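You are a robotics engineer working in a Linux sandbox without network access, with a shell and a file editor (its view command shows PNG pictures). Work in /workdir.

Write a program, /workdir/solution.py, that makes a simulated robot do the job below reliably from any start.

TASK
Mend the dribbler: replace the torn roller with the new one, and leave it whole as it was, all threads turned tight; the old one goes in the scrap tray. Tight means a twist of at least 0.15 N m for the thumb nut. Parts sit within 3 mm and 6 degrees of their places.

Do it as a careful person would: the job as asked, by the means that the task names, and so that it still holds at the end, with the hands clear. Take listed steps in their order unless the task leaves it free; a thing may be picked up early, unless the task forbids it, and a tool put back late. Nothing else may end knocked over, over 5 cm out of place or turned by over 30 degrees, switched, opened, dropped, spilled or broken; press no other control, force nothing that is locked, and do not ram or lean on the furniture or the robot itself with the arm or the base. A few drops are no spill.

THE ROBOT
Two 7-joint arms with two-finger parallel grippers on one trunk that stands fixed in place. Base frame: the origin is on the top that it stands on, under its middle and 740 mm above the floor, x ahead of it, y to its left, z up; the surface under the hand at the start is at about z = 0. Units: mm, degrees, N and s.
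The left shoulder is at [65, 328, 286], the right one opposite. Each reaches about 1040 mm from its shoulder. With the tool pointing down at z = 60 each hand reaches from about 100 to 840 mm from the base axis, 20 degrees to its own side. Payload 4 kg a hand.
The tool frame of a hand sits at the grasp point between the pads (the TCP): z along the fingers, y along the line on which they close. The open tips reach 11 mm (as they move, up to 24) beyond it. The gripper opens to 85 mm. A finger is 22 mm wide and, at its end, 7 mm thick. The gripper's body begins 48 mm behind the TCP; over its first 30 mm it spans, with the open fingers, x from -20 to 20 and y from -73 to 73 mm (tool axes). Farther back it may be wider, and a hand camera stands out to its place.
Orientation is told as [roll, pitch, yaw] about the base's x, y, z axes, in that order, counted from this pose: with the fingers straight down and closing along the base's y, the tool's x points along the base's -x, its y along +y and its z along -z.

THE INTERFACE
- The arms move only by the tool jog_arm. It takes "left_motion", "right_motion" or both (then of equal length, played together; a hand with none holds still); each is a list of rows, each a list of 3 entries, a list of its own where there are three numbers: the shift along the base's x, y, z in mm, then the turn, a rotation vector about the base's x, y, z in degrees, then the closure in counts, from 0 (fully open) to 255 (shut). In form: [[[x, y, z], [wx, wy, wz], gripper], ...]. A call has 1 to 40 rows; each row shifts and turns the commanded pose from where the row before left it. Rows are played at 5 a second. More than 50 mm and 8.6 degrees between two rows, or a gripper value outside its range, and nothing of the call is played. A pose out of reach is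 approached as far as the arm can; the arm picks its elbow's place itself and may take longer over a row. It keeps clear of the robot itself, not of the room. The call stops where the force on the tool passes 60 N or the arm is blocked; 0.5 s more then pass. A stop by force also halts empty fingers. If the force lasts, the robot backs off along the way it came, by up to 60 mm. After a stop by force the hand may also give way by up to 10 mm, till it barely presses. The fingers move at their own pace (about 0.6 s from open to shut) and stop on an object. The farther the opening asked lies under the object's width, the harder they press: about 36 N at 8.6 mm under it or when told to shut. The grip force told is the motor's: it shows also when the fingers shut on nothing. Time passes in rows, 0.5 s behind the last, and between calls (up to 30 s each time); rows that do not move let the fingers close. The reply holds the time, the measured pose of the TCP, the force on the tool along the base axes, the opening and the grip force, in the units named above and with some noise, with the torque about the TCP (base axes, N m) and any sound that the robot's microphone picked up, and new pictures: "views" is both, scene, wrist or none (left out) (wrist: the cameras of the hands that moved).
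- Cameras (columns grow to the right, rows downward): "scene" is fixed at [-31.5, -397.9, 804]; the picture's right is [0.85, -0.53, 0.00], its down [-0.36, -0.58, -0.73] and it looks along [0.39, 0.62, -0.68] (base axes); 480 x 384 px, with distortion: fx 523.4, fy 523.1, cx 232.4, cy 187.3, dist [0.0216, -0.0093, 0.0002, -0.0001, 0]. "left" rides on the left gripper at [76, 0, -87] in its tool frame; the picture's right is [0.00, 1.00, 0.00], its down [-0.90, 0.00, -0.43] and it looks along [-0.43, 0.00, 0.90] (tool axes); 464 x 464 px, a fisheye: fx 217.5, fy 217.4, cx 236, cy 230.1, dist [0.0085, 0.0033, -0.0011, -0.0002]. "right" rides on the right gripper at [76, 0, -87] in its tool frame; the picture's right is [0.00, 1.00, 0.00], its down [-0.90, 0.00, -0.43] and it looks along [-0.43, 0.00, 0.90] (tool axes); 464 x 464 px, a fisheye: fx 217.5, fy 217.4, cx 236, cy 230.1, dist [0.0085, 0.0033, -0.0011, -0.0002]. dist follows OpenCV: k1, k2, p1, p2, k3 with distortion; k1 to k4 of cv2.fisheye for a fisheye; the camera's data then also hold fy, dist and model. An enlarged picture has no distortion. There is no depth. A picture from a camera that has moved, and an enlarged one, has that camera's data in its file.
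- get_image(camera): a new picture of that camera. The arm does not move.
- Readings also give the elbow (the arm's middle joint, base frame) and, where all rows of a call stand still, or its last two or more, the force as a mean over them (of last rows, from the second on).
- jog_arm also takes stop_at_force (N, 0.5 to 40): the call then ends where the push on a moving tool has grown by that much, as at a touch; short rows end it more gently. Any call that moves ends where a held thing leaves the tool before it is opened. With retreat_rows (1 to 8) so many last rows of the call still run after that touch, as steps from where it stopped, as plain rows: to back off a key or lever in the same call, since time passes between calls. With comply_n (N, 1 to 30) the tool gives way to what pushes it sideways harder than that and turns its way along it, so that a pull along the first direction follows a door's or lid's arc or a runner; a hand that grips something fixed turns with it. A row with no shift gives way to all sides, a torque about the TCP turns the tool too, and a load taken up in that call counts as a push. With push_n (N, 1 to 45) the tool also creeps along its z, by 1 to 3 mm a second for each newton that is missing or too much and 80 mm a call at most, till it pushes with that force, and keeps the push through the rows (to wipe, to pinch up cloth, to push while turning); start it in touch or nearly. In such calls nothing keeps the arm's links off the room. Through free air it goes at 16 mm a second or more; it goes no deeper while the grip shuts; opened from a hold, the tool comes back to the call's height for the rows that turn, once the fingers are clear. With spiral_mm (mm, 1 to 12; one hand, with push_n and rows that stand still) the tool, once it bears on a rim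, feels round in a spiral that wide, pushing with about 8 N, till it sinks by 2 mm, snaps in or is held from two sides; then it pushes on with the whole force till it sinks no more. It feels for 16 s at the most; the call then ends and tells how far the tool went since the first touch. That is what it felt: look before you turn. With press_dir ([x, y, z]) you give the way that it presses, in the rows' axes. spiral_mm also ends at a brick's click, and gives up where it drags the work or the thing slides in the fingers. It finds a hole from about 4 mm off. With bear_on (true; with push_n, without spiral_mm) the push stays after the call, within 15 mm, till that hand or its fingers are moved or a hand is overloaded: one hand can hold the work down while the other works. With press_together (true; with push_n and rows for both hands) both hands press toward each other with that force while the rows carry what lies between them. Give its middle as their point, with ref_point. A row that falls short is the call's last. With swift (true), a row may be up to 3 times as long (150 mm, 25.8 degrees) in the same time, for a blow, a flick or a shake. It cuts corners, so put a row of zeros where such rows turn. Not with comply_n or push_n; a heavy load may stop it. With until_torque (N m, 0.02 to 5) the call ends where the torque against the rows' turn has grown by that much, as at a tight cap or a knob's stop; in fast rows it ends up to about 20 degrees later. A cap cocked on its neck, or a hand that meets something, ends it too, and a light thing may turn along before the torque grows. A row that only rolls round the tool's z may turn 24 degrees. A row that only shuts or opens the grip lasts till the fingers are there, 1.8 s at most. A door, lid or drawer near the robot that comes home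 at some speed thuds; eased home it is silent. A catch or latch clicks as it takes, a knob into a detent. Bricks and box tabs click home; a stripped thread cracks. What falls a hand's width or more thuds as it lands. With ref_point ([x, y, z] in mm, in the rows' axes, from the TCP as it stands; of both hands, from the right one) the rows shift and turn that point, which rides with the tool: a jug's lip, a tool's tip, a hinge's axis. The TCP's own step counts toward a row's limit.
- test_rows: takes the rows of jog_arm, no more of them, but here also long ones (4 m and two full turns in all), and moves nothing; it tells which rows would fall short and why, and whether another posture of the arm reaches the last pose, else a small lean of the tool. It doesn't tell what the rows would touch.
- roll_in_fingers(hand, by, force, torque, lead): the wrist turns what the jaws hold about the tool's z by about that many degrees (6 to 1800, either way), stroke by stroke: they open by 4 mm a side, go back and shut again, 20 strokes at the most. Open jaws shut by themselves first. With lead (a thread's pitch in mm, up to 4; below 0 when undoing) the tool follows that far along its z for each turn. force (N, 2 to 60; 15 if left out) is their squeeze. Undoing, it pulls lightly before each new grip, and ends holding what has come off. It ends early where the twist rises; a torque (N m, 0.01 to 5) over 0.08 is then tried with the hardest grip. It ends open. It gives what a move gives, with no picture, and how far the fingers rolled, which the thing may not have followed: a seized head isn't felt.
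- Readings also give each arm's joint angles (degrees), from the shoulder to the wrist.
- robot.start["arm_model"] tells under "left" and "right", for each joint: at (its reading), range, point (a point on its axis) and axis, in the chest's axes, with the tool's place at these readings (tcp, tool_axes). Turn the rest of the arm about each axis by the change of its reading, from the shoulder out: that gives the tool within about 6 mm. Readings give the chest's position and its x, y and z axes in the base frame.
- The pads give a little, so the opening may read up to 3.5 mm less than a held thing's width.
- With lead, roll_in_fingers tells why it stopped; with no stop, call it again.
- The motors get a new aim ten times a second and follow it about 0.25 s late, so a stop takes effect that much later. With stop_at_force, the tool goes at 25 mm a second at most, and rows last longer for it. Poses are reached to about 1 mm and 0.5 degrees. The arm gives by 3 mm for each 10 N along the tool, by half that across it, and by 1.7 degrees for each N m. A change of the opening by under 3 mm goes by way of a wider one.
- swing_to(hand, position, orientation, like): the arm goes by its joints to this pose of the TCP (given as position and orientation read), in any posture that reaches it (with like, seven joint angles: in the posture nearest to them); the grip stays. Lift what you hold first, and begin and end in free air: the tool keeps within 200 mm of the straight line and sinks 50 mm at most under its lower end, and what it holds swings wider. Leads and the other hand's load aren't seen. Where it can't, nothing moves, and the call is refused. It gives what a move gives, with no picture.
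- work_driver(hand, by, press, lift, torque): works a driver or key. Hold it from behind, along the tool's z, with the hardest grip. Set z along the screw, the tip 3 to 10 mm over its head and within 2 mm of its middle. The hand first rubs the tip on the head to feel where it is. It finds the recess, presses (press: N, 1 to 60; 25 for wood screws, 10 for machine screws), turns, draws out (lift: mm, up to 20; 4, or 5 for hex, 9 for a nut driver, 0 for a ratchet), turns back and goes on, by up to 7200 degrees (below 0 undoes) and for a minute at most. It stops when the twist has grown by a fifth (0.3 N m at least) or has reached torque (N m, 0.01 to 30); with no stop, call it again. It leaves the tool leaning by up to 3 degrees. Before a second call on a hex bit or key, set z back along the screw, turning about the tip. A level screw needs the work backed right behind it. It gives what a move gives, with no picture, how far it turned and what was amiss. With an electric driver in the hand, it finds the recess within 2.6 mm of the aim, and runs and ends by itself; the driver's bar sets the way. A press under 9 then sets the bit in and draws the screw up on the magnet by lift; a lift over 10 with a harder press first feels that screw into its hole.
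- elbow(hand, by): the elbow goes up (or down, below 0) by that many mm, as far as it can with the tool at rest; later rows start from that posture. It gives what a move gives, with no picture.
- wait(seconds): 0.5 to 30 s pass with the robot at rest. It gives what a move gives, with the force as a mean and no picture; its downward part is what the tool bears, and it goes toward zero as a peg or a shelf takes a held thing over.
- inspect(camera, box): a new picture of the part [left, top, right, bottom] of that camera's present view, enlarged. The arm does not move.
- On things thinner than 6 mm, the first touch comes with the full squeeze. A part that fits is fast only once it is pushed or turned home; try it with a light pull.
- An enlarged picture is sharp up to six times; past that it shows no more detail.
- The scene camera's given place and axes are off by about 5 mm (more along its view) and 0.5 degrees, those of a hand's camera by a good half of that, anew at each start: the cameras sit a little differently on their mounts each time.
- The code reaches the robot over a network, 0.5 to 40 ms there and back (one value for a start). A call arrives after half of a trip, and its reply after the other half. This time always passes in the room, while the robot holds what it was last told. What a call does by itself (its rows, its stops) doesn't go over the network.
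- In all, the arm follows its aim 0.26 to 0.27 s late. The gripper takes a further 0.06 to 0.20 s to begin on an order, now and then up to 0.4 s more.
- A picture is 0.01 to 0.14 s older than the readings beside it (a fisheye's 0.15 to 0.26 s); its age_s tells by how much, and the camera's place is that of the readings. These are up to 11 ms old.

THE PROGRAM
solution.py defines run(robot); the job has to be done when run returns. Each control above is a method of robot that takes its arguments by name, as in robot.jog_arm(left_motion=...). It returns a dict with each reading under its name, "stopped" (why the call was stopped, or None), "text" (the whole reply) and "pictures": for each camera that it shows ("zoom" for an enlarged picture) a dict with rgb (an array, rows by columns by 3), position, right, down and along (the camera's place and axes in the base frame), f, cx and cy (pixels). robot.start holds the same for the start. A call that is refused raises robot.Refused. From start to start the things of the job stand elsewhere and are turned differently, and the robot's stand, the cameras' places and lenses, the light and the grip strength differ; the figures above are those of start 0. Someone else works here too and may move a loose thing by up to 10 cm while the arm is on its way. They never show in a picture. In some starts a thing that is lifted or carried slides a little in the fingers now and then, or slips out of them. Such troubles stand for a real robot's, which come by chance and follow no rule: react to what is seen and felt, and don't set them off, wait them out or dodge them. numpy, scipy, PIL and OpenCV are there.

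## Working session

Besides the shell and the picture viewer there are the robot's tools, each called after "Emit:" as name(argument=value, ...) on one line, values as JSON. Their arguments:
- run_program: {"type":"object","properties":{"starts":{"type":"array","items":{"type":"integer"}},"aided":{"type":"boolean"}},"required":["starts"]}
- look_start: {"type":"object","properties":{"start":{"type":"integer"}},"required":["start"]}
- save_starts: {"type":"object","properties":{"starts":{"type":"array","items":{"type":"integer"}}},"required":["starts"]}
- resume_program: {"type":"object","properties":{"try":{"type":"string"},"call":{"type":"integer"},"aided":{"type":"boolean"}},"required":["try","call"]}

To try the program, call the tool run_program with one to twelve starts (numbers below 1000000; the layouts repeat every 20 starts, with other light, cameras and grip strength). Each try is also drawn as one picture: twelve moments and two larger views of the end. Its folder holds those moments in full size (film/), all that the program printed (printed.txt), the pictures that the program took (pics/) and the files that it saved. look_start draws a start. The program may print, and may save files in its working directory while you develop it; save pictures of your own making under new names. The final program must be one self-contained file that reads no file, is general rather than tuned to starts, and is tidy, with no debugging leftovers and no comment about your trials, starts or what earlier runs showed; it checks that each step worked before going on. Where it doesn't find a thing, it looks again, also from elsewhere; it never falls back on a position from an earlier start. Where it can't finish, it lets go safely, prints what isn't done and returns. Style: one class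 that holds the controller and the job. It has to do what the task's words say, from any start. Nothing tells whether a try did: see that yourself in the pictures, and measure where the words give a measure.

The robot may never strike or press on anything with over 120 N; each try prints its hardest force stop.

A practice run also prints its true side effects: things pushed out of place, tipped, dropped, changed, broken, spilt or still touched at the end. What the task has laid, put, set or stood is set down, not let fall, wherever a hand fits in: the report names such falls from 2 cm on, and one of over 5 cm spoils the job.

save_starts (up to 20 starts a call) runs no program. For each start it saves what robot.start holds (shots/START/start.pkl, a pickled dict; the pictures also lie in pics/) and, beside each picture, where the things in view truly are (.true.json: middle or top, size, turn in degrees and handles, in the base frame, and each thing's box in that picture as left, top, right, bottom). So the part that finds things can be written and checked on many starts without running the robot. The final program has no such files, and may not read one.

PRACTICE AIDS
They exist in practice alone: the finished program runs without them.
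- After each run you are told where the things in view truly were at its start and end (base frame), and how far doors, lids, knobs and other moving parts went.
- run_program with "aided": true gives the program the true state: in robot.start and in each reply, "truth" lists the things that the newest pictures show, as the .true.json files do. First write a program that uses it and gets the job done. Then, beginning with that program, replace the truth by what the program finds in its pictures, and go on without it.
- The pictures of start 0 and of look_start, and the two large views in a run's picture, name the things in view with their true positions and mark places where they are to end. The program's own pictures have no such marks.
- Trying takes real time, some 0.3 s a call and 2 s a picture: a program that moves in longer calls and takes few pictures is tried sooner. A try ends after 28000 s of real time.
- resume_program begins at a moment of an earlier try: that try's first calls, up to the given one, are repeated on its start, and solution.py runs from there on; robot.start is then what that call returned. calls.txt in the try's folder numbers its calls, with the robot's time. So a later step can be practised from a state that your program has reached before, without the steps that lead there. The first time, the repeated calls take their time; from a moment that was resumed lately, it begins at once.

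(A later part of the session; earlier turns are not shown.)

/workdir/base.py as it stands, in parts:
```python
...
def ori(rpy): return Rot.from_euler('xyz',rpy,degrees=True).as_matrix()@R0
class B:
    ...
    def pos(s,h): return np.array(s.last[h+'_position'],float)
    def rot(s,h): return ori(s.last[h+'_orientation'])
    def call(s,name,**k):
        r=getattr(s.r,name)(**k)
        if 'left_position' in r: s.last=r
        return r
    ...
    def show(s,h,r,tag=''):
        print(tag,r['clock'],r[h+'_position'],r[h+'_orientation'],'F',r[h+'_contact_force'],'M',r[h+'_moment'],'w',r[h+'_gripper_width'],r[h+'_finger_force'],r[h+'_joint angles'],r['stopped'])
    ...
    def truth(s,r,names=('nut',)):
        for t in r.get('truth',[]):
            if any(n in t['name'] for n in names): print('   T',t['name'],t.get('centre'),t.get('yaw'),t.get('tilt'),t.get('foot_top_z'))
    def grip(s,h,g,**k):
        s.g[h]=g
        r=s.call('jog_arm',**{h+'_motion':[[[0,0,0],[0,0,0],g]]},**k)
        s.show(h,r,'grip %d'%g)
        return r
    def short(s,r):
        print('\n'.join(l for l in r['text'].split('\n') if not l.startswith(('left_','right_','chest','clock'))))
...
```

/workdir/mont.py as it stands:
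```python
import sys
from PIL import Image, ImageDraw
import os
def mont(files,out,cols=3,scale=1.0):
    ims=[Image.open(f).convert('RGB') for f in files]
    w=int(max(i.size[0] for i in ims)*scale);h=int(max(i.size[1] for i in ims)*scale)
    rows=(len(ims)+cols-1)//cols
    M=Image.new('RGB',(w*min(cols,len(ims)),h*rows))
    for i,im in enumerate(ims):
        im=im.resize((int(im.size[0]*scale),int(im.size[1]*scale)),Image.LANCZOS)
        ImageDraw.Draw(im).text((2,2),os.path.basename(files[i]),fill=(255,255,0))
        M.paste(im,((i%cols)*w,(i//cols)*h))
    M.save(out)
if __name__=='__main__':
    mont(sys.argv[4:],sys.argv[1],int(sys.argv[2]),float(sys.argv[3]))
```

```bash
cd /workdir; ls runs; grep err runs/008_start0/printed.txt
```

```text
002_start0
003_start0
004_start0
005_start0
006_start0
007_start0
008_start0
008_start10
008_start12
008_start17
008_start19
008_start2
008_start3
008_start6
[3, 0, 0] [0, 0, 0] 1 1 {} t 26.7 err [0.3 0.8 0. ] [ 0.3  0.1 -0.1]
[-3, 0, 0] [0, 0, 0] 1 1 {} t 27.7 err [ 0.1  1.8 -0.1] [ 0.3  0.1 -0.1]
[3, 0, 0] [0, 0, 0] 1 1 {} t 28.6 err [0.1 2.2 0. ] [ 0.3  0.1 -0.1]
[-3, 0, 0] [0, 0, 0] 1 1 {} t 29.5 err [ 0.5  2.7 -0.1] [ 0.3  0.1 -0.1]
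[3, 0, 0] [0, 0, 0] 1 1 {} t 30.5 err [0.1 2.2 0.9] [ 0.3  0.1 -0.1]
[-3, 0, 0] [0, 0, 0] 1 1 {} t 31.4 err [0.3 2.4 0.7] [ 0.3  0.1 -0.1]
[0, 0, -3] [0, 0, 0] 1 1 {} t 32.3 err [0.1 1.4 0.2] [ 0.3  0.1 -0.1]
[0, 0, 3] [0, 0, 0] 1 1 {} t 33.3 err [-0.2  1.6 -0.2] [ 0.3  0.1 -0.1]
[0, 0, -3] [0, 0, 0] 1 1 {} t 34.2 err [-0.3  1.6 -0.3] [ 0.3  0.1 -0.1]
[0, 0, 3] [0, 0, 0] 1 1 {} t 35.1 err [-0.2  1.9 -0.8] [ 0.3  0.1 -0.1]
[0, 0, -3] [0, 0, 0] 1 1 {} t 36.1 err [-0.3  2.  -0.4] [ 0.3  0.1 -0.1]
[0, 0, 3] [0, 0, 0] 1 1 {} t 37.0 err [ 0.2  1.9 -0.2] [ 0.3  0.1 -0.1]
[0, 0, -0.01] [0, 0, 0] 1 0 {} t 37.8 err [ 0.1  1.9 -0.3] [ 0.3  0.1 -0.1]
[0, 0, -0.01] [0, 0, 0] 1 0 {} t 38.5 err [ 0.1  1.9 -0.2] [ 0.3  0.1 -0.1]
[0, 0, -0.01] [0, 0, 0] 1 0 {} t 39.2 err [ 0.1  1.9 -0.2] [ 0.3  0.1 -0.1]
[0, 0, 0] [0, 0, 0] 1 3 {} t 40.6 err [ 0.1  1.9 -0.2] [ 0.3  0.1 -0.1]
[0, 0, 0] [0, 0, 0] 1 3 {} t 41.9 err [ 0.1  1.9 -0.2] [ 0.3  0.1 -0.1]
[0, 0, 0] [0, 0, 0] 1 3 {} t 43.2 err [ 0.1  1.9 -0.2] [ 0.3  0.1 -0.1]
[0, 0, -1] [0, 0, 0] 1 0 {} t 44.0 err [ 0.   1.8 -0.5] [ 0.3  0.1 -0.1]
[0, 0, -1] [0, 0, 0] 1 0 {} t 44.7 err [ 0.   1.8 -0.7] [ 0.3  0.1 -0.1]
[0, 0, -1] [0, 0, 0] 1 0 {} t 45.4 err [0.  1.8 0.4] [ 0.3  0.1 -0.1]
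[0, 0, -1] [0, 0, 0] 1 0 {} t 46.2 err [-0.1  1.8  0.4] [ 0.3  0.1 -0.1]
[0, 0, -1] [0, 0, 0] 1 0 {} t 46.9 err [-0.2  1.8  0.2] [ 0.3  0.1 -0.1]
[0, 0, -1] [0, 0, 0] 1 0 {} t 47.6 err [0.3 2.7 0.1] [ 0.3  0.1 -0.1]
[0, 0, -0.5] [0, 0, 0] 10 1 {} t 50.4 err [0.4 2.5 0.6] [ 0.3  0.1 -0.1]
[0, 0, 0.5] [0, 0, 0] 10 1 {} t 53.1 err [-0.8  3.   0.4] [ 0.3  0.1 -0.1]
[0, 0, -0.5] [0, 0, 0] 10 1 {} t 55.8 err [0.  2.2 0.2] [ 0.3  0.1 -0.1]
[0, 0, 0.5] [0, 0, 0] 10 1 {} t 58.6 err [ 0.2  2.1 -0.1] [ 0.3  0.1 -0.1]
[0, 0, -1] [0, 0, 0] 10 1 {'stop_at_force': 5} t 61.3 err [-0.4  1.5  0.4] [ 0.3  0.1 -0.1]
[0, 0, 1] [0, 0, 0] 10 1 {'stop_at_force': 5} t 64.0 err [-0.4  2.1 -0.9] [ 0.3  0.1 -0.1]
[0, 0, -1] [0, 0, 0] 10 1 {'stop_at_force': 5} t 66.8 err [-0.5  2.5 -0.6] [ 0.3  0.1 -0.1]
[0, 0, 1] [0, 0, 0] 10 1 {'stop_at_force': 5} t 69.5 err [ 0.8  2.4 -0.1] [ 0.3  0.1 -0.1]
[0, 0, -30] [0, 0, 0] 1 1 {} t 70.6 err [ 0.   2.  -0.2] [ 0.3  0.1 -0.1]
[0, 0, 30] [0, 0, 0] 1 1 {} t 71.5 err [0.8 2.5 0.1] [ 0.3  0.1 -0.1]
[0, 0, -30] [0, 0, 0] 1 1 {} t 72.5 err [1.1 1.3 0.6] [ 0.3  0.1 -0.1]
[0, 0, 30] [0, 0, 0] 1 1 {} t 73.4 err [1.2 1.6 2. ] [ 0.3  0.1 -0.1]
[0, 0, 0] [0.1, 0, 0] 1 1 {} t 74.3 err [1.1 1.6 1.6] [ 0.2  0.1 -0.1]
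[0, 0, 0] [0.1, 0, 0] 1 1 {} t 75.3 err [0.9 1.5 0.3] [ 0.1  0.1 -0.1]
[0, 0, 0] [0.1, 0, 0] 1 1 {} t 76.2 err [0.1 2.  0.5] [-0.   0.1 -0.1]
[0, 0, 0] [0.1, 0, 0] 1 1 {} t 77.1 err [0.4 2.8 0.6] [ 0.3 -0.2 -0.1]
[0, 0, 0] [0.1, 0, 0] 1 1 {} t 78.1 err [0.1 2.  0.6] [ 0.2 -0.2 -0.1]
[0.2, 0, 0] [0, 0, 0] 1 1 {} t 79.0 err [-0.1  2.   0.5] [ 0.2 -0.2 -0.1]
[0.2, 0, 0] [0, 0, 0] 1 1 {} t 80.0 err [-0.3  2.   0.5] [ 0.2 -0.2 -0.1]
[0.2, 0, 0] [0, 0, 0] 1 1 {} t 80.9 err [-0.1  2.8  0.4] [ 0.2 -0.2 -0.1]
[0.2, 0, 0] [0, 0, 0] 1 1 {} t 81.8 err [-0.2  2.8  0.4] [ 0.2 -0.2 -0.1]
[0.2, 0, 0] [0, 0, 0] 1 1 {} t 82.8 err [-0.4  2.8  0.4] [ 0.2 -0.2 -0.1]
```

```bash
cd /workdir; python3 - <<'E'
import pickle
for s in range(20):
    d=pickle.load(open(f'shots/{s}/start.pkl','rb'))
    print(s,d['left_position'],d['left_joint angles'],d['left_elbow'],'|',d['right_joint angles'],d['right_elbow'])
from mont import mont
import glob
f=[]
for s in [2,12]:
    f+= [f'runs/008_start{s}/pics/000_left.png',f'runs/008_start{s}/pics/000_right.png',sorted(glob.glob(f'runs/008_start{s}/pics/*_right.png'))[1], sorted(glob.glob(f'runs/008_start{s}/film/*.png'))[-1]]
mont(f,'pics/m.png',4,1)
E
```

```text
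0 [361.2, 284.2, 362.5] [116.4, -33.9, 66.0, 98.8, 30.8, 95.6, 128.7] [171.8, 530.2, 638.4] | [20.4, 9.6, -19.2, 88.7, 3.2, 82.3, 140.1] [125.1, -310.3, 701.4]
1 [460.0, 289.9, 274.0] [133.6, -49.2, 80.5, 97.2, 48.3, 92.4, 124.8] [285.9, 551.2, 566.4] | [20.9, 10.0, -19.3, 87.9, 3.3, 82.7, 139.7] [126.7, -310.5, 701.9]
2 [541.6, 44.8, 296.3] [21.5, 37.3, -19.4, 57.6, 11.6, 86.8, 142.2] [299.3, 241.0, 622.3] | [32.7, 21.6, 67.0, 86.0, -19.9, 85.4, -145.5] [201.3, -249.9, 673.7]
3 [458.5, 291.3, 337.8] [-41.8, 28.4, -75.2, 85.2, 27.4, 87.3, 147.1] [197.0, 463.5, 658.6] | [2.0, 21.7, -39.0, 81.2, 13.6, 81.8, 139.1] [213.2, -332.4, 676.9]
4 [461.3, 287.4, 327.8] [-37.8, 24.7, -65.6, 86.3, 22.5, 83.5, 151.6] [189.8, 441.5, 668.6] | [57.0, 25.4, 38.0, 85.0, -16.1, 75.0, 162.4] [166.8, -176.1, 666.5]
5 [394.6, 236.0, 367.6] [-23.7, 7.9, -45.3, 89.3, 5.6, 85.1, 158.3] [109.0, 358.6, 704.0] | [5.7, 23.9, -34.6, 87.4, 13.9, 73.0, 137.8] [227.3, -323.2, 674.0]
6 [377.5, 262.4, 353.3] [122.7, -33.1, 71.8, 97.7, 31.3, 93.2, 127.9] [191.9, 515.4, 643.9] | [8.0, 23.5, -33.0, 83.7, 12.9, 76.6, 138.2] [219.7, -315.9, 672.1]
7 [419.5, 187.9, 339.0] [-9.6, 14.1, -40.0, 87.9, 9.1, 81.3, 149.1] [155.8, 354.6, 693.8] | [8.2, 23.0, -32.7, 82.3, 12.4, 78.3, 138.7] [219.3, -314.9, 672.9]
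8 [387.6, 247.6, 318.9] [-47.5, 31.5, -95.3, 98.1, 31.5, 85.8, 128.7] [197.3, 492.2, 647.8] | [25.4, 12.5, -17.2, 86.4, 3.7, 81.6, 137.3] [142.7, -297.5, 698.2]
9 [457.2, 293.8, 370.8] [-38.9, 22.6, -66.3, 80.1, 20.6, 90.3, 154.4] [176.1, 434.9, 675.2] | [14.2, 24.4, -26.6, 82.7, 11.0, 75.5, 138.5] [226.6, -292.5, 667.8]
10 [447.6, 308.4, 365.3] [-45.0, 23.3, -72.0, 82.9, 22.1, 89.5, 154.3] [167.8, 448.6, 674.8] | [30.0, 12.9, -12.8, 80.3, 2.9, 87.1, 137.3] [142.3, -290.3, 694.3]
11 [438.6, 321.2, 300.9] [-51.0, 29.5, -80.1, 94.4, 29.5, 81.2, 147.4] [179.4, 491.4, 654.5] | [31.1, 15.2, -12.4, 89.8, 3.3, 75.2, 136.1] [153.4, -278.5, 692.3]
12 [459.5, 20.7, 374.2] [29.9, 28.0, -14.7, 58.3, 6.8, 94.5, 137.5] [229.6, 239.1, 659.6] | [43.8, 10.3, 73.1, 91.0, -9.8, 86.0, -150.2] [126.7, -281.7, 700.0]
13 [399.5, 227.3, 309.9] [-15.2, 9.8, -37.4, 97.4, 6.2, 74.8, 156.6] [124.3, 354.8, 703.1] | [-6.5, 19.7, -44.6, 85.8, 13.9, 80.2, 141.2] [195.7, -352.6, 682.8]
14 [462.8, 285.0, 373.1] [-36.1, 23.3, -65.1, 78.6, 21.0, 91.0, 153.3] [184.5, 430.7, 674.6] | [-10.9, 18.2, -45.8, 90.7, 13.3, 76.7, 143.5] [182.9, -363.1, 684.3]
15 [379.9, 258.7, 332.2] [124.0, -33.8, 73.9, 100.7, 32.3, 89.9, 126.7] [194.4, 517.1, 640.8] | [10.4, 23.2, -30.9, 80.3, 11.8, 79.7, 138.7] [219.6, -306.7, 674.3]
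16 [454.0, 299.3, 298.4] [-45.7, 38.2, -87.6, 92.0, 38.2, 86.9, 136.3] [230.9, 517.6, 622.9] | [2.4, 22.0, -37.0, 86.2, 13.4, 76.3, 139.4] [217.0, -330.4, 674.7]
17 [417.3, 193.6, 334.9] [-26.4, 20.7, -66.1, 88.8, 19.0, 82.9, 139.4] [184.9, 404.9, 682.7] | [-9.6, 17.0, -45.3, 82.8, 12.1, 85.2, 144.5] [178.6, -357.1, 689.5]
18 [384.1, 253.2, 342.0] [-49.1, 32.1, -99.4, 95.3, 31.7, 90.4, 128.3] [195.0, 502.4, 645.6] | [15.3, 9.7, -25.6, 84.5, 4.2, 86.7, 139.2] [128.0, -315.6, 702.4]
19 [455.6, 296.5, 325.7] [-42.5, 26.8, -72.4, 87.7, 25.6, 84.1, 149.3] [189.6, 459.9, 662.9] | [32.2, 14.4, -11.4, 83.2, 2.8, 82.7, 136.3] [153.1, -279.0, 694.9]
```

View /workdir/pics/m.png

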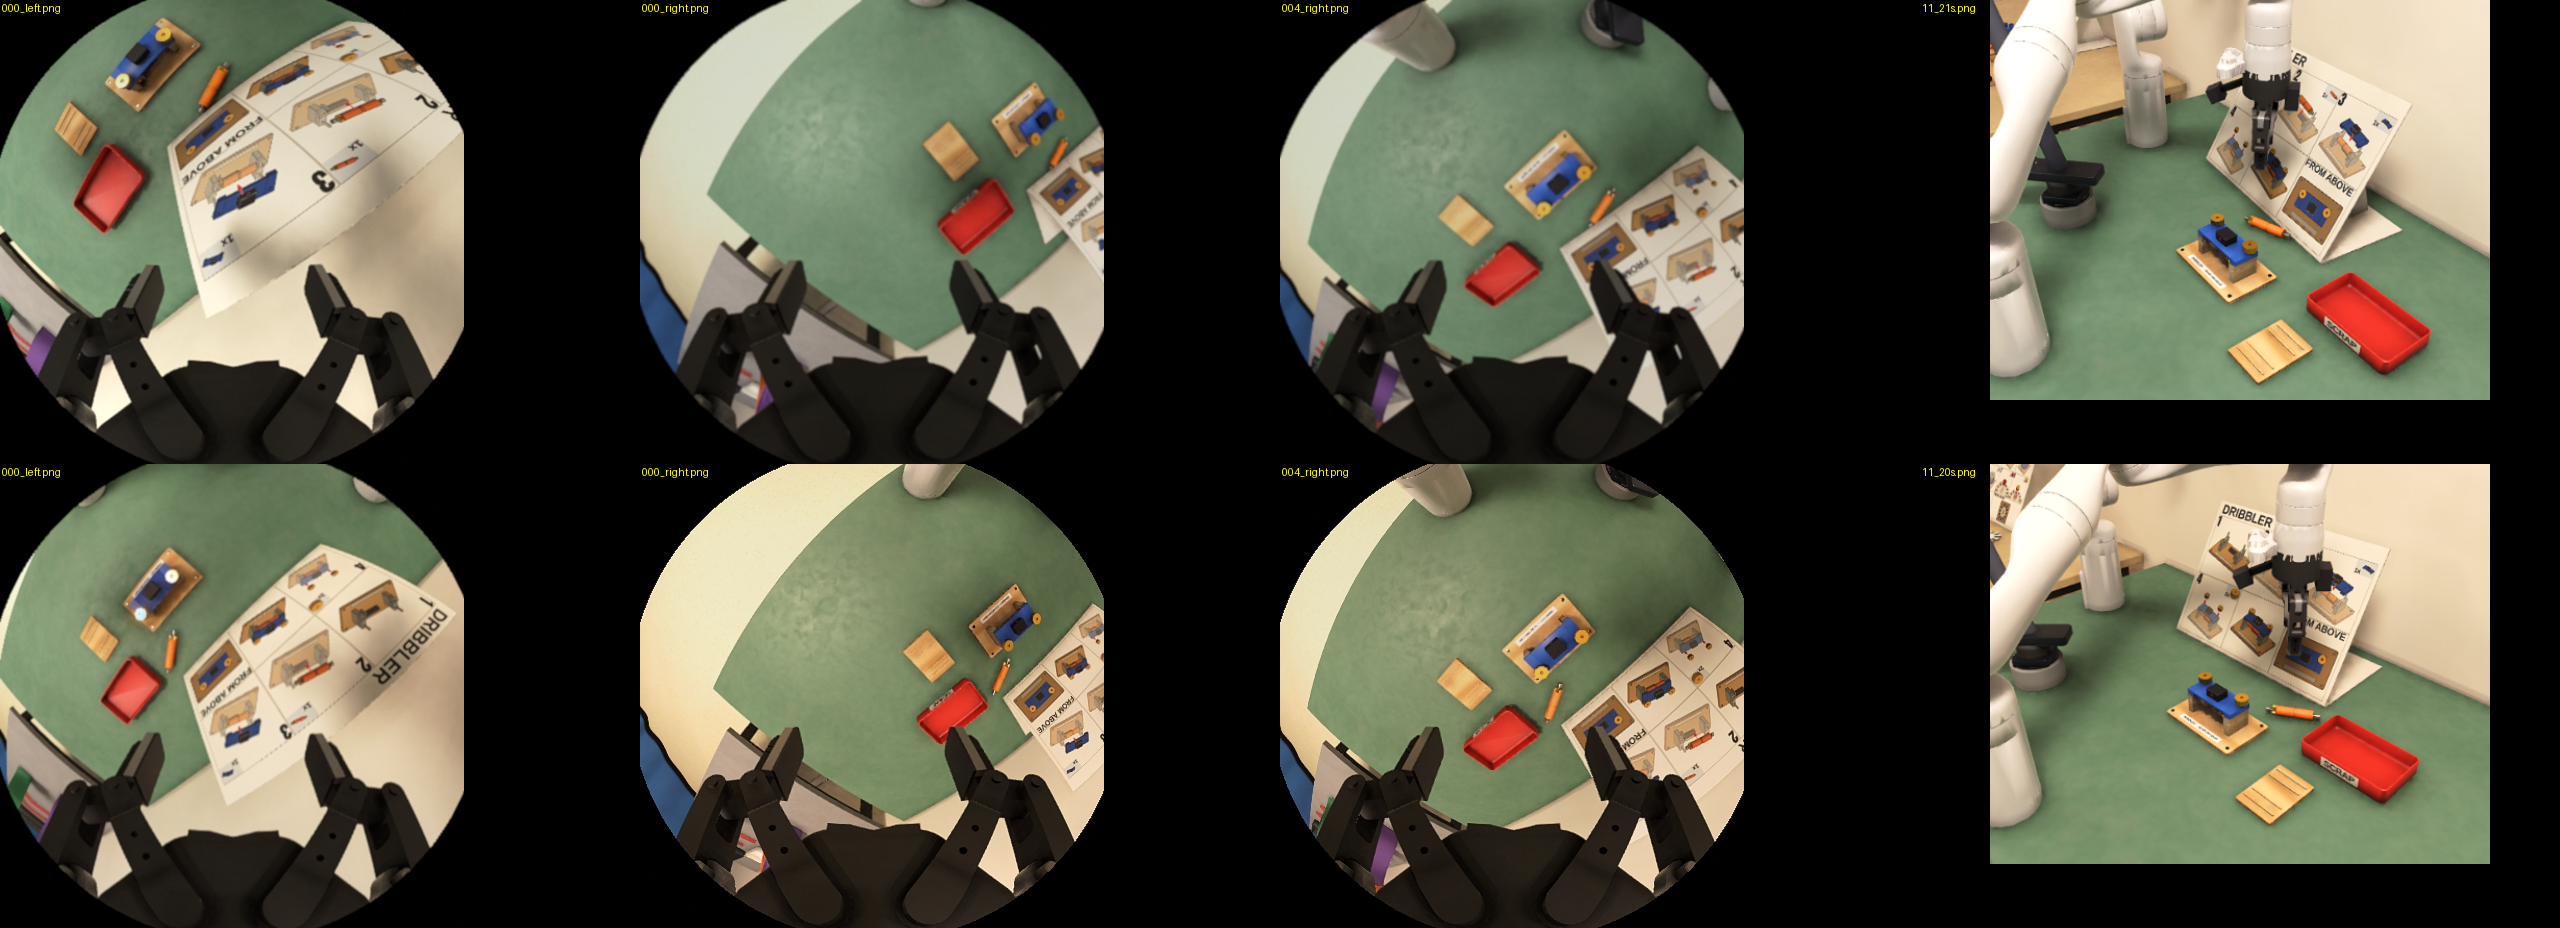

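```bash
cd /workdir; tail -14 runs/007*/calls.txt; cat >> base.py <<'E'
class C(B):
    """tracks the commanded pose"""
    def __init__(s,robot,h='right',g=0):
        B.__init__(s,robot); s.h=h; s.g[h]=g; s.cp=s.pos(h); s.cR=s.rot(h)
    def to(s,p,rpy=None,g=None,step=40,still=1,tag='',**k):
        h=s.h
        if g is not None: s.g[h]=g
        d=np.array(p,float)-s.cp
        R=s.cR if rpy is None else ori(rpy)
        w=Rot.from_matrix(R@s.cR.T).as_rotvec(degrees=True)
        n=int(max(1,np.ceil(np.linalg.norm(d)/step),np.ceil(np.linalg.norm(w)/8)))
        rows=[[(d/n).tolist(),(w/n).tolist(),s.g[h]]]*n+[[Z,Z,s.g[h]]]*still
        r=s.call('jog_arm',**{h+'_motion':rows},**k)
        s.cp=np.array(p,float); s.cR=R
        if r['stopped'] or 'push_n' in k: s.cp[2]=s.pos(h)[2]
        elif 'stop_at_force' not in k: s.cp+=0.25*(s.pos(h)-s.cp)
        s.show(h,r,tag); return r
    def zoom(s,name,box):
        r=s.r.inspect(camera=s.h,box=box); pickle.dump((dict(r),dict(s.last,pictures=None)),open(name+'.pkl','wb')); return r
E
cat base.py > solution.py; cat >> solution.py <<'E'
def run(robot):
    b=C(robot,g=255); h='right'
    b.to([349,101.7,80],[0,0,-90]); b.to([349,101.7,70]);
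    r=b.to([349,101.7,52],stop_at_force=3,step=1.5,views='wrist'); b.truth(r,['new'])
    b.grip(h,165)
    r=b.to([360,100,110],views='wrist'); b.truth(r,['new'])
    b.zoom('seated',[150,130,320,300])
    b.to([300,120,110],[0,0,0],g=110); b.to([239.5,150,70]); b.to([239.5,150,35],step=10); b.grip(h,255)
    r=b.to([239.5,150,110],views='wrist'); b.truth(r,['bridge'])
    b.to([360,100,110]); b.to([360,100,106]); b.zoom('bridgeover',[130,170,340,380])
    r=b.to([360,100,76],stop_at_force=4,step=2,views='wrist'); b.truth(r,['bridge'])
    b.grip(h,110)
    r=b.to([360,100,120],views='wrist'); b.truth(r,['bridge','new'])
    b.to([260.7,-1,110],g=150); b.to([260.7,-1,50]); b.to([260.7,-1,27],step=8); b.grip(h,255)
    r=b.to([260.7,-1,110],views='wrist'); b.truth(r)
    b.zoom('nutup',[190,230,280,320])
    b.to([372,54,110],[0,0,40]); b.to([372,54,100])
    r=b.to([372,54,80],stop_at_force=3,step=1.5,views='wrist'); b.truth(r)
E
```

```text
136 303.7 s jog_arm
137 304.8 s jog_arm
138 306.4 s jog_arm
139 306.4 s inspect
140 310.7 s jog_arm
141 310.7 s inspect
142 311.9 s jog_arm
143 313.0 s jog_arm
144 314.2 s jog_arm
145 315.3 s jog_arm
146 315.3 s inspect
147 317.2 s jog_arm
148 318.4 s jog_arm
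149 319.7 s jog_arm
```

Emit:
resume_program(try="007_start0", call=146, aided=true)

```text
start 0: the program ran to its end; ended at 349 s after 26 calls; force stops 0; side effects: dr nut is still touched; picture: runs/009_start0/film.png
truly, at the start (base frame, mm): new roller middle [471.0, 82.0, 9.0], turned 40.0 degrees; bearing bridge middle [360.0, 100.0, 58.0], turned -90.0 degrees; thumb nut middle [372.0, 146.0, 62.0], turned -90.0 degrees; thumb nut middle [372.0, 54.0, 62.0], turned -90.0 degrees; torn roller middle [349.0, 100.0, 40.0], turned -90.0 degrees; scrap top [445.0, -135.0, 4.0], turned -90.0 degrees; roller rest middle [300.0, -90.0, 6.0], turned -90.0 degrees; scrap tray middle [445.0, -135.0, 15.0], turned -90.0 degrees; leaflet middle [612.0, 301.0, 133.0], turned -91.0 degrees
truly, at the end (base frame, mm): new roller middle [349.0, 100.0, 40.0], turned -90.0 degrees; bearing bridge middle [361.0, 101.0, 58.0], turned -90.0 degrees; thumb nut middle [258.0, 50.0, 7.0], turned -111.0 degrees; thumb nut middle [372.0, 54.0, 67.0], turned 155.0 degrees; torn roller middle [447.0, -132.0, 13.0], turned -90.0 degrees; scrap top [445.0, -135.0, 4.0], turned -90.0 degrees; roller rest middle [300.0, -90.0, 6.0], turned -90.0 degrees; scrap tray middle [445.0, -135.0, 15.0], turned -90.0 degrees; leaflet middle [612.0, 301.0, 133.0], turned -91.0 degrees
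, 70.3] [0.0, 0.3, -0.1] F [0.2, 0.5, 0.2] M [0.02, 0.0, -0.03] w 48.5 0.1 j 36.7 67.0 
 326.6 [238.2, 150.0, 34.8] [0.0, 0.3, -0.1] F [-1.3, 0.2, 0.2] M [-0.01, 0.01, 0.02] w 48.5 0.0 j 37.6 65.2 
grip 255 327.8 [238.4, 150.1, 34.8] [0.0, 0.3, -0.1] F [0.16, 0.06, 0.03] M [-0.05, 0.04, 0.04] w 29.8 35.5 j 37.6 65.2 
 328.9 [240.0, 149.8, 109.1] [0.1, 0.3, -0.1] F [0.4, -1.0, 0.0] M [-0.01, -0.02, -0.02] w 29.8 35.7 j 35.9 69.0 
   T bearing bridge [241.0, 150.0, 87.0] -90.0 0 [74.0, 99.0]
 330.4 [359.8, 100.2, 109.6] [0.0, 0.2, 0.0] F [-0.4, -0.2, -1.1] M [0.02, 0.0, 0.01] w 29.8 36.3 j 22.4 83.9 
 331.4 [359.9, 100.4, 105.7] [0.0, 0.2, 0.0] F [0.6, -0.6, -1.5] M [0.02, 0.01, 0.03] w 29.8 35.2 j 22.5 83.8 
 335.1 [359.7, 100.9, 80.8] [0.0, 0.2, 0.0] F [-0.3, 0.3, 0.6] M [0.03, 0.02, 0.02] w 29.8 36.0 j 23.0 82.8 stopped in row 16 (right hand): the force on the tool changed by as mu
   T bearing bridge [361.0, 101.0, 58.0] -90.0 0 [46.0, 71.0]
grip 110 336.0 [359.7, 100.9, 80.7] [0.0, 0.3, 0.0] F [-0.08, 0.27, -0.06] M [0.01, -0.02, 0.01] w 48.7 0.2 j 23.0 82.8 
 336.9 [359.9, 100.7, 119.9] [0.0, 0.2, 0.0] F [0.5, -0.1, -0.2] M [0.02, 0.02, -0.01] w 48.7 0.1 j 22.6 84.9 
   T new roller [349.0, 100.0, 40.0] -90.0 169 [29.0, 50.0]
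   T bearing bridge [361.0, 101.0, 58.0] -90.0 0 [46.0, 71.0]
 338.5 [261.0, -1.6, 108.0] [0.1, 0.1, 0.0] F [-0.2, 0.4, -0.2] M [-0.01, 0.0, -0.02] w 34.6 0.1 j 14.7 68.4 
 339.6 [260.7, -0.2, 49.0] [0.0, 0.2, 0.0] F [-0.3, -0.1, -0.7] M [-0.02, 0.0, 0.02] w 34.6 0.1 j 18.4 62.4 
 340.9 [260.8, -0.4, 26.7] [0.0, 0.2, 0.0] F [0.2, -0.5, -0.3] M [0.01, 0.01, -0.01] w 34.6 0.0 j 19.7 60.2 
grip 255 342.1 [260.9, -0.4, 26.7] [0.0, 0.2, 0.0] F [-0.08, 0.04, -0.18] M [0.0, -0.01, 0.01] w 24.0 36.3 j 19.7 60.2 
 343.4 [261.0, 0.8, 110.6] [0.0, 0.2, 0.0] F [-0.4, 0.3, -0.1] M [0.01, -0.03, 0.0] w 24.0 35.8 j 14.8 68.6 
   T thumb nut [258.0, 50.0, 7.0] -111.0 0 [0.0, 14.0]
   T thumb nut [261.0, 1.0, 91.0] 116.0 2 [84.0, 99.0]
 345.2 [370.9, 52.9, 111.5] [-0.2, 0.1, 40.0] F [0.3, -0.7, -0.5] M [0.04, -0.01, 0.02] w 24.0 35.5 j 14.3 121.3 
 346.1 [370.6, 54.0, 100.4] [-0.1, 0.2, 39.9] F [0.1, 0.4, -0.3] M [0.03, 0.02, -0.01] w 24.0 35.8 j 14.4 120.7 
 348.8 [372.2, 54.0, 86.5] [-0.2, 0.2, 39.9] F [0.7, -1.0, 0.5] M [-0.05, -0.01, 0.01] w 24.0 35.6 j 14.8 120.3 stopped in row 11 (right hand): the force on the tool changed by as mu
   T thumb nut [258.0, 50.0, 7.0] -111.0 0 [0.0, 14.0]
   T thumb nut [372.0, 54.0, 67.0] 155.0 0 [60.0, 74.0]
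```

```bash
cd /workdir; head -22 runs/009*/printed.txt;  cd runs/009*/pics; python3 ../../../mont.py /workdir/pics/m.png 3 1.3 $(ls *_zoom.png | tail -3) $(ls *_right.png | tail -4 | sed -n '1,2p;4p')
```

```text
 316.2 [348.6, 102.0, 80.0] [0.1, 0.0, -90.1] F [-0.4, 0.7, -0.4] M [0.02, -0.01, 0.02] w 17.4 35.9 j 30.2 0.7 
 317.2 [348.8, 102.0, 70.6] [0.1, 0.0, -90.1] F [0.9, 1.1, -1.4] M [-0.03, -0.03, -0.02] w 17.4 36.2 j 30.5 0.2 
 318.5 [348.8, 102.1, 66.9] [0.1, 0.0, -90.1] F [-0.1, -1.0, -0.4] M [0.01, 0.01, -0.01] w 17.4 35.6 j 30.6 0.1 stopped in row 4 (right hand): the force on the tool changed by as muc
   T new roller [349.0, 101.0, 50.0] -90.0 174 [40.0, 60.0]
grip 165 319.6 [348.8, 102.2, 66.9] [0.1, 0.0, -90.1] F [0.24, 0.0, 0.14] M [-0.02, 0.0, -0.01] w 30.8 0.1 j 30.6 0.1 
 320.8 [360.0, 100.7, 109.7] [0.1, 0.1, -90.1] F [-1.1, 0.1, 0.2] M [0.01, -0.01, 0.0] w 30.8 0.0 j 29.0 3.9 
   T new roller [349.0, 100.0, 40.0] -90.0 169 [29.0, 50.0]
 323.9 [299.7, 120.3, 109.2] [0.1, 0.3, 0.0] F [-0.1, -0.2, -0.4] M [0.03, 0.01, -0.02] w 48.5 0.1 j 28.2 76.3 
 325.1 [239.5, 150.3, 70.3] [0.0, 0.3, -0.1] F [0.2, 0.5, 0.2] M [0.02, 0.0, -0.03] w 48.5 0.1 j 36.7 67.0 
 326.6 [238.2, 150.0, 34.8] [0.0, 0.3, -0.1] F [-1.3, 0.2, 0.2] M [-0.01, 0.01, 0.02] w 48.5 0.0 j 37.6 65.2 
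grip 255 327.8 [238.4, 150.1, 34.8] [0.0, 0.3, -0.1] F [0.16, 0.06, 0.03] M [-0.05, 0.04, 0.04] w 29.8 35.5 j 37.6 65.2 
 328.9 [240.0, 149.8, 109.1] [0.1, 0.3, -0.1] F [0.4, -1.0, 0.0] M [-0.01, -0.02, -0.02] w 29.8 35.7 j 35.9 69.0 
   T bearing bridge [241.0, 150.0, 87.0] -90.0 0 [74.0, 99.0]
 330.4 [359.8, 100.2, 109.6] [0.0, 0.2, 0.0] F [-0.4, -0.2, -1.1] M [0.02, 0.0, 0.01] w 29.8 36.3 j 22.4 83.9 
 331.4 [359.9, 100.4, 105.7] [0.0, 0.2, 0.0] F [0.6, -0.6, -1.5] M [0.02, 0.01, 0.03] w 29.8 35.2 j 22.5 83.8 
 335.1 [359.7, 100.9, 80.8] [0.0, 0.2, 0.0] F [-0.3, 0.3, 0.6] M [0.03, 0.02, 0.02] w 29.8 36.0 j 23.0 82.8 stopped in row 16 (right hand): the force on the tool changed by as mu
   T bearing bridge [361.0, 101.0, 58.0] -90.0 0 [46.0, 71.0]
grip 110 336.0 [359.7, 100.9, 80.7] [0.0, 0.3, 0.0] F [-0.08, 0.27, -0.06] M [0.01, -0.02, 0.01] w 48.7 0.2 j 23.0 82.8 
 336.9 [359.9, 100.7, 119.9] [0.0, 0.2, 0.0] F [0.5, -0.1, -0.2] M [0.02, 0.02, -0.01] w 48.7 0.1 j 22.6 84.9 
   T new roller [349.0, 100.0, 40.0] -90.0 169 [29.0, 50.0]
   T bearing bridge [361.0, 101.0, 58.0] -90.0 0 [46.0, 71.0]
 338.5 [261.0, -1.6, 108.0] [0.1, 0.1, 0.0] F [-0.2, 0.4, -0.2] M [-0.01, 0.0, -0.02] w 34.6 0.1 j 14.7 68.4 
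```

View /workdir/pics/m.png

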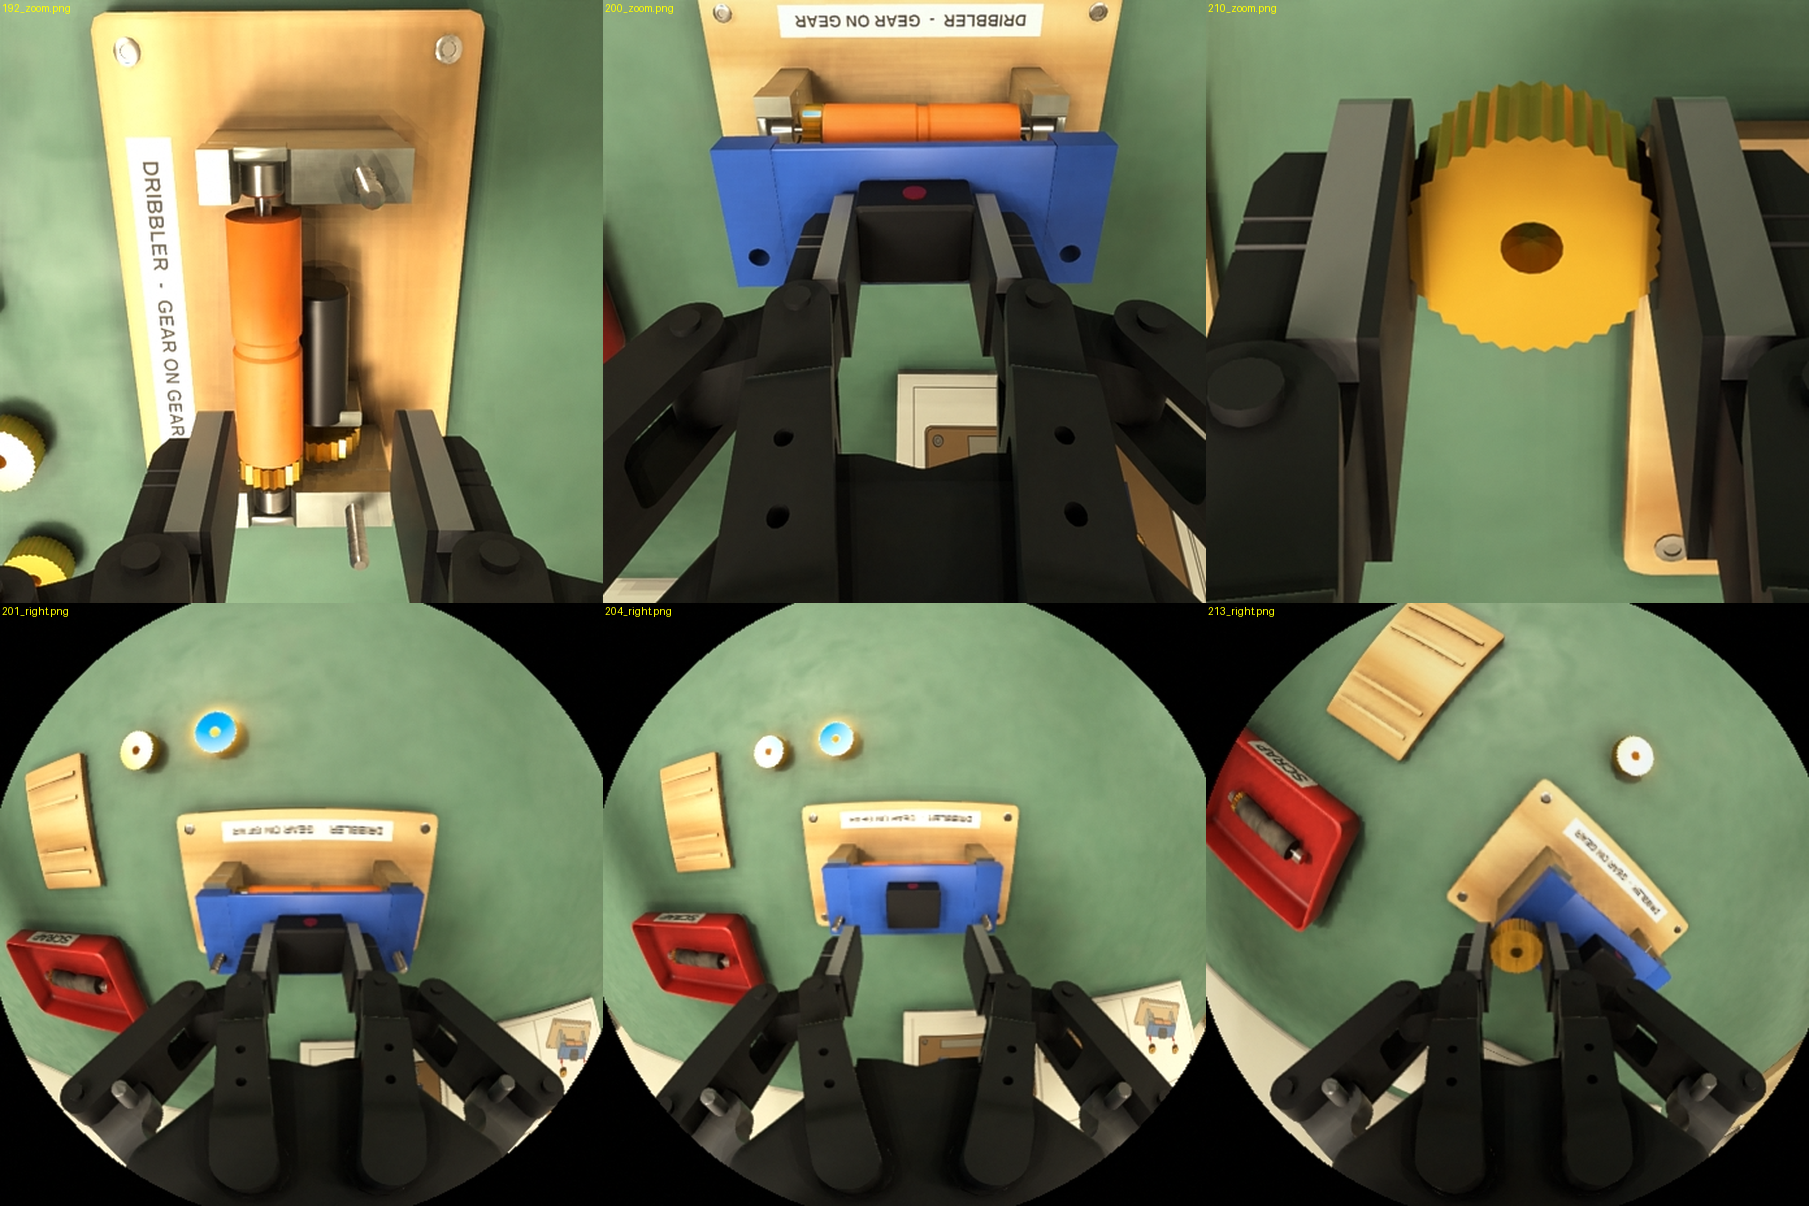

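```bash
cd /workdir; tail -1 runs/009*/calls.txt; cat base.py > solution.py; cat >> solution.py <<'E'
def run(robot):
    b=C(robot,g=255); h='right'
    def T(): b.truth(robot.get_image(camera=h))
    b.rows(h,[[[0,0,-1.5],Z,255],[Z,Z,255],[Z,Z,255]],'press')
    b.rows(h,[[Z,[0,0,-24],255]]*6+[[[0,0,-.7],Z,255]]+[[Z,[0,0,-24],255]]*7+[[Z,Z,255]]*2,'turn',until_torque=0.15)
    b.rows(h,[[[0,0,4.5],Z,255],[Z,Z,255],[Z,Z,255]],'pull'); T()
    b.rows(h,[[[0,0,-3],Z,255]]+[[Z,Z,162]]*3+[[Z,[0,0,24],162]]*13,'back')
    for k in range(8):
        b.grip(h,255)
        if k<5:
            r=b.rows(h,[[Z,[0,0,-24],255]]*6+[[[0,0,-.7],Z,255]]+[[Z,[0,0,-24],255]]*7+[[Z,Z,255]]*2,'turn',until_torque=0.15)
        else:
            r=b.rows(h,[[[0,0,-.018],[0,0,-8],255]]*39,'slow',until_torque=0.15)
        if r['stopped']: break
        b.rows(h,[[Z,Z,162]]*3+[[Z,[0,0,24],162]]*13,'back')
    print(r['text']); T()
    r=b.call('wait',seconds=1); b.show(h,r)
    for k in range(14):
        r=b.rows(h,[[Z,[0,0,-3],255]],'nudge'); b.short(r)
    T()
E
```

```text
172 348.8 s jog_arm
```

Emit:
resume_program(try="009_start0", call=172, aided=true)

```text
start 0: the program ran to its end; ended at 447 s after 39 calls; force stops 0; side effects: dr nut is still touched; picture: runs/010_start0/film.png
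truly, at the start (base frame, mm): new roller middle [471.0, 82.0, 9.0], turned 40.0 degrees; bearing bridge middle [360.0, 100.0, 58.0], turned -90.0 degrees; thumb nut middle [372.0, 146.0, 62.0], turned -90.0 degrees; thumb nut middle [372.0, 54.0, 62.0], turned -90.0 degrees; torn roller middle [349.0, 100.0, 40.0], turned -90.0 degrees; scrap top [445.0, -135.0, 4.0], turned -90.0 degrees; roller rest middle [300.0, -90.0, 6.0], turned -90.0 degrees; scrap tray middle [445.0, -135.0, 15.0], turned -90.0 degrees; leaflet middle [612.0, 301.0, 133.0], turned -91.0 degrees
truly, at the end (base frame, mm): new roller middle [349.0, 100.0, 40.0], turned -90.0 degrees; bearing bridge middle [361.0, 101.0, 58.0], turned -90.0 degrees; thumb nut middle [258.0, 50.0, 7.0], turned -111.0 degrees; thumb nut middle [372.0, 54.0, 62.0], turned 124.0 degrees; torn roller middle [447.0, -132.0, 13.0], turned -90.0 degrees; scrap top [445.0, -135.0, 4.0], turned -90.0 degrees; roller rest middle [300.0, -90.0, 6.0], turned -90.0 degrees; scrap tray middle [445.0, -135.0, 15.0], turned -90.0 degrees; leaflet middle [612.0, 301.0, 133.0], turned -91.0 degrees
turn about the tool's z of: [80.0, -360.0]
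nudge 437.1 [371.9, 54.2, 81.6] [0.0, 0.4, 86.2] F [1.1, 0.2, -0.6] M [-0.04, -0.07, 0.24] w 23.3 35.9 j 54.9 -140.1 
right joints allow a turn about the tool's z of: [80.0, -360.0]
nudge 437.9 [371.9, 54.1, 81.6] [0.0, 0.4, 83.2] F [-0.4, 0.0, 0.8] M [0.04, 0.03, 0.26] w 23.3 35.2 j 55.4 -142.4 
right joints allow a turn about the tool's z of: [80.0, -360.0]
nudge 438.6 [371.9, 54.2, 81.6] [0.0, 0.4, 80.4] F [0.6, -1.2, 1.1] M [0.05, 0.08, 0.21] w 23.5 36.1 j 56.0 -144.6 
right joints allow a turn about the tool's z of: [70.0, -360.0]
nudge 439.3 [371.9, 54.2, 81.6] [0.0, 0.4, 77.4] F [0.5, -0.3, 0.4] M [0.04, 0.07, 0.3] w 23.5 36.2 j 56.5 -147.0 
right joints allow a turn about the tool's z of: [70.0, -360.0]
nudge 440.1 [372.0, 54.3, 81.5] [0.0, 0.4, 74.1] F [-0.3, -0.2, 0.4] M [0.0, 0.0, 0.29] w 23.5 35.8 j 57.0 -149.5 
right joints allow a turn about the tool's z of: [70.0, -360.0]
nudge 440.8 [372.0, 54.3, 81.5] [0.1, 0.3, 71.3] F [0.5, -0.2, -0.7] M [0.05, 0.04, 0.21] w 23.5 36.1 j 57.5 -151.7 
right joints allow a turn about the tool's z of: [60.0, -360.0]
nudge 441.5 [372.0, 54.3, 81.5] [0.1, 0.3, 68.1] F [0.3, 0.8, 0.1] M [-0.01, -0.08, 0.24] w 24.1 36.3 j 58.0 -154.2 
right joints allow a turn about the tool's z of: [60.0, -360.0]
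nudge 442.3 [372.0, 54.3, 81.5] [0.1, 0.3, 65.0] F [1.3, 0.9, 0.6] M [0.04, 0.04, 0.12] w 24.1 35.8 j 58.6 -156.5 
right joints allow a turn about the tool's z of: [60.0, -360.0]
nudge 443.8 [372.0, 54.3, 81.5] [0.1, 0.3, 61.8] F [-0.2, 0.7, -0.1] M [0.06, 0.02, 0.1] w 24.1 35.5 j 59.1 -159.0 
right joints allow a turn about the tool's z of: [50.0, -360.0]
nudge 444.5 [372.0, 54.2, 81.6] [0.1, 0.3, 58.9] F [0.4, 0.9, -0.4] M [-0.05, -0.12, 0.13] w 24.1 35.3 j 59.6 -161.3 
right joints allow a turn about the tool's z of: [50.0, -360.0]
nudge 445.2 [371.9, 54.0, 81.7] [0.2, 0.4, 56.1] F [-3.1, 0.8, 0.1] M [0.01, -0.02, 0.1] w 23.3 36.0 j 60.0 -163.4 
right joints allow a turn about the tool's z of: [50.0, -360.0]
nudge 446.0 [371.9, 54.0, 81.8] [0.3, 0.4, 52.7] F [-1.5, 0.8, -0.3] M [-0.04, -0.03, 0.04] w 23.3 36.0 j 62.1 -164.1 
right joints allow a turn about the tool's z of: [50.0, -360.0]
nudge 446.7 [371.9, 54.0, 81.8] [0.3, 0.4, 50.0] F [-0.8, 1.1, 0.4] M [0.03, 0.03, 0.12] w 23.3 35.3 j 63.8 -164.9 
right joints allow a turn about the tool's z of: [40.0, -360.0]
   T thumb nut [258.0, 50.0, 7.0] -111.0 0 [0.0, 14.0]
   T thumb nut [372.0, 54.0, 62.0] 124.0 0 [55.0, 69.0]
```

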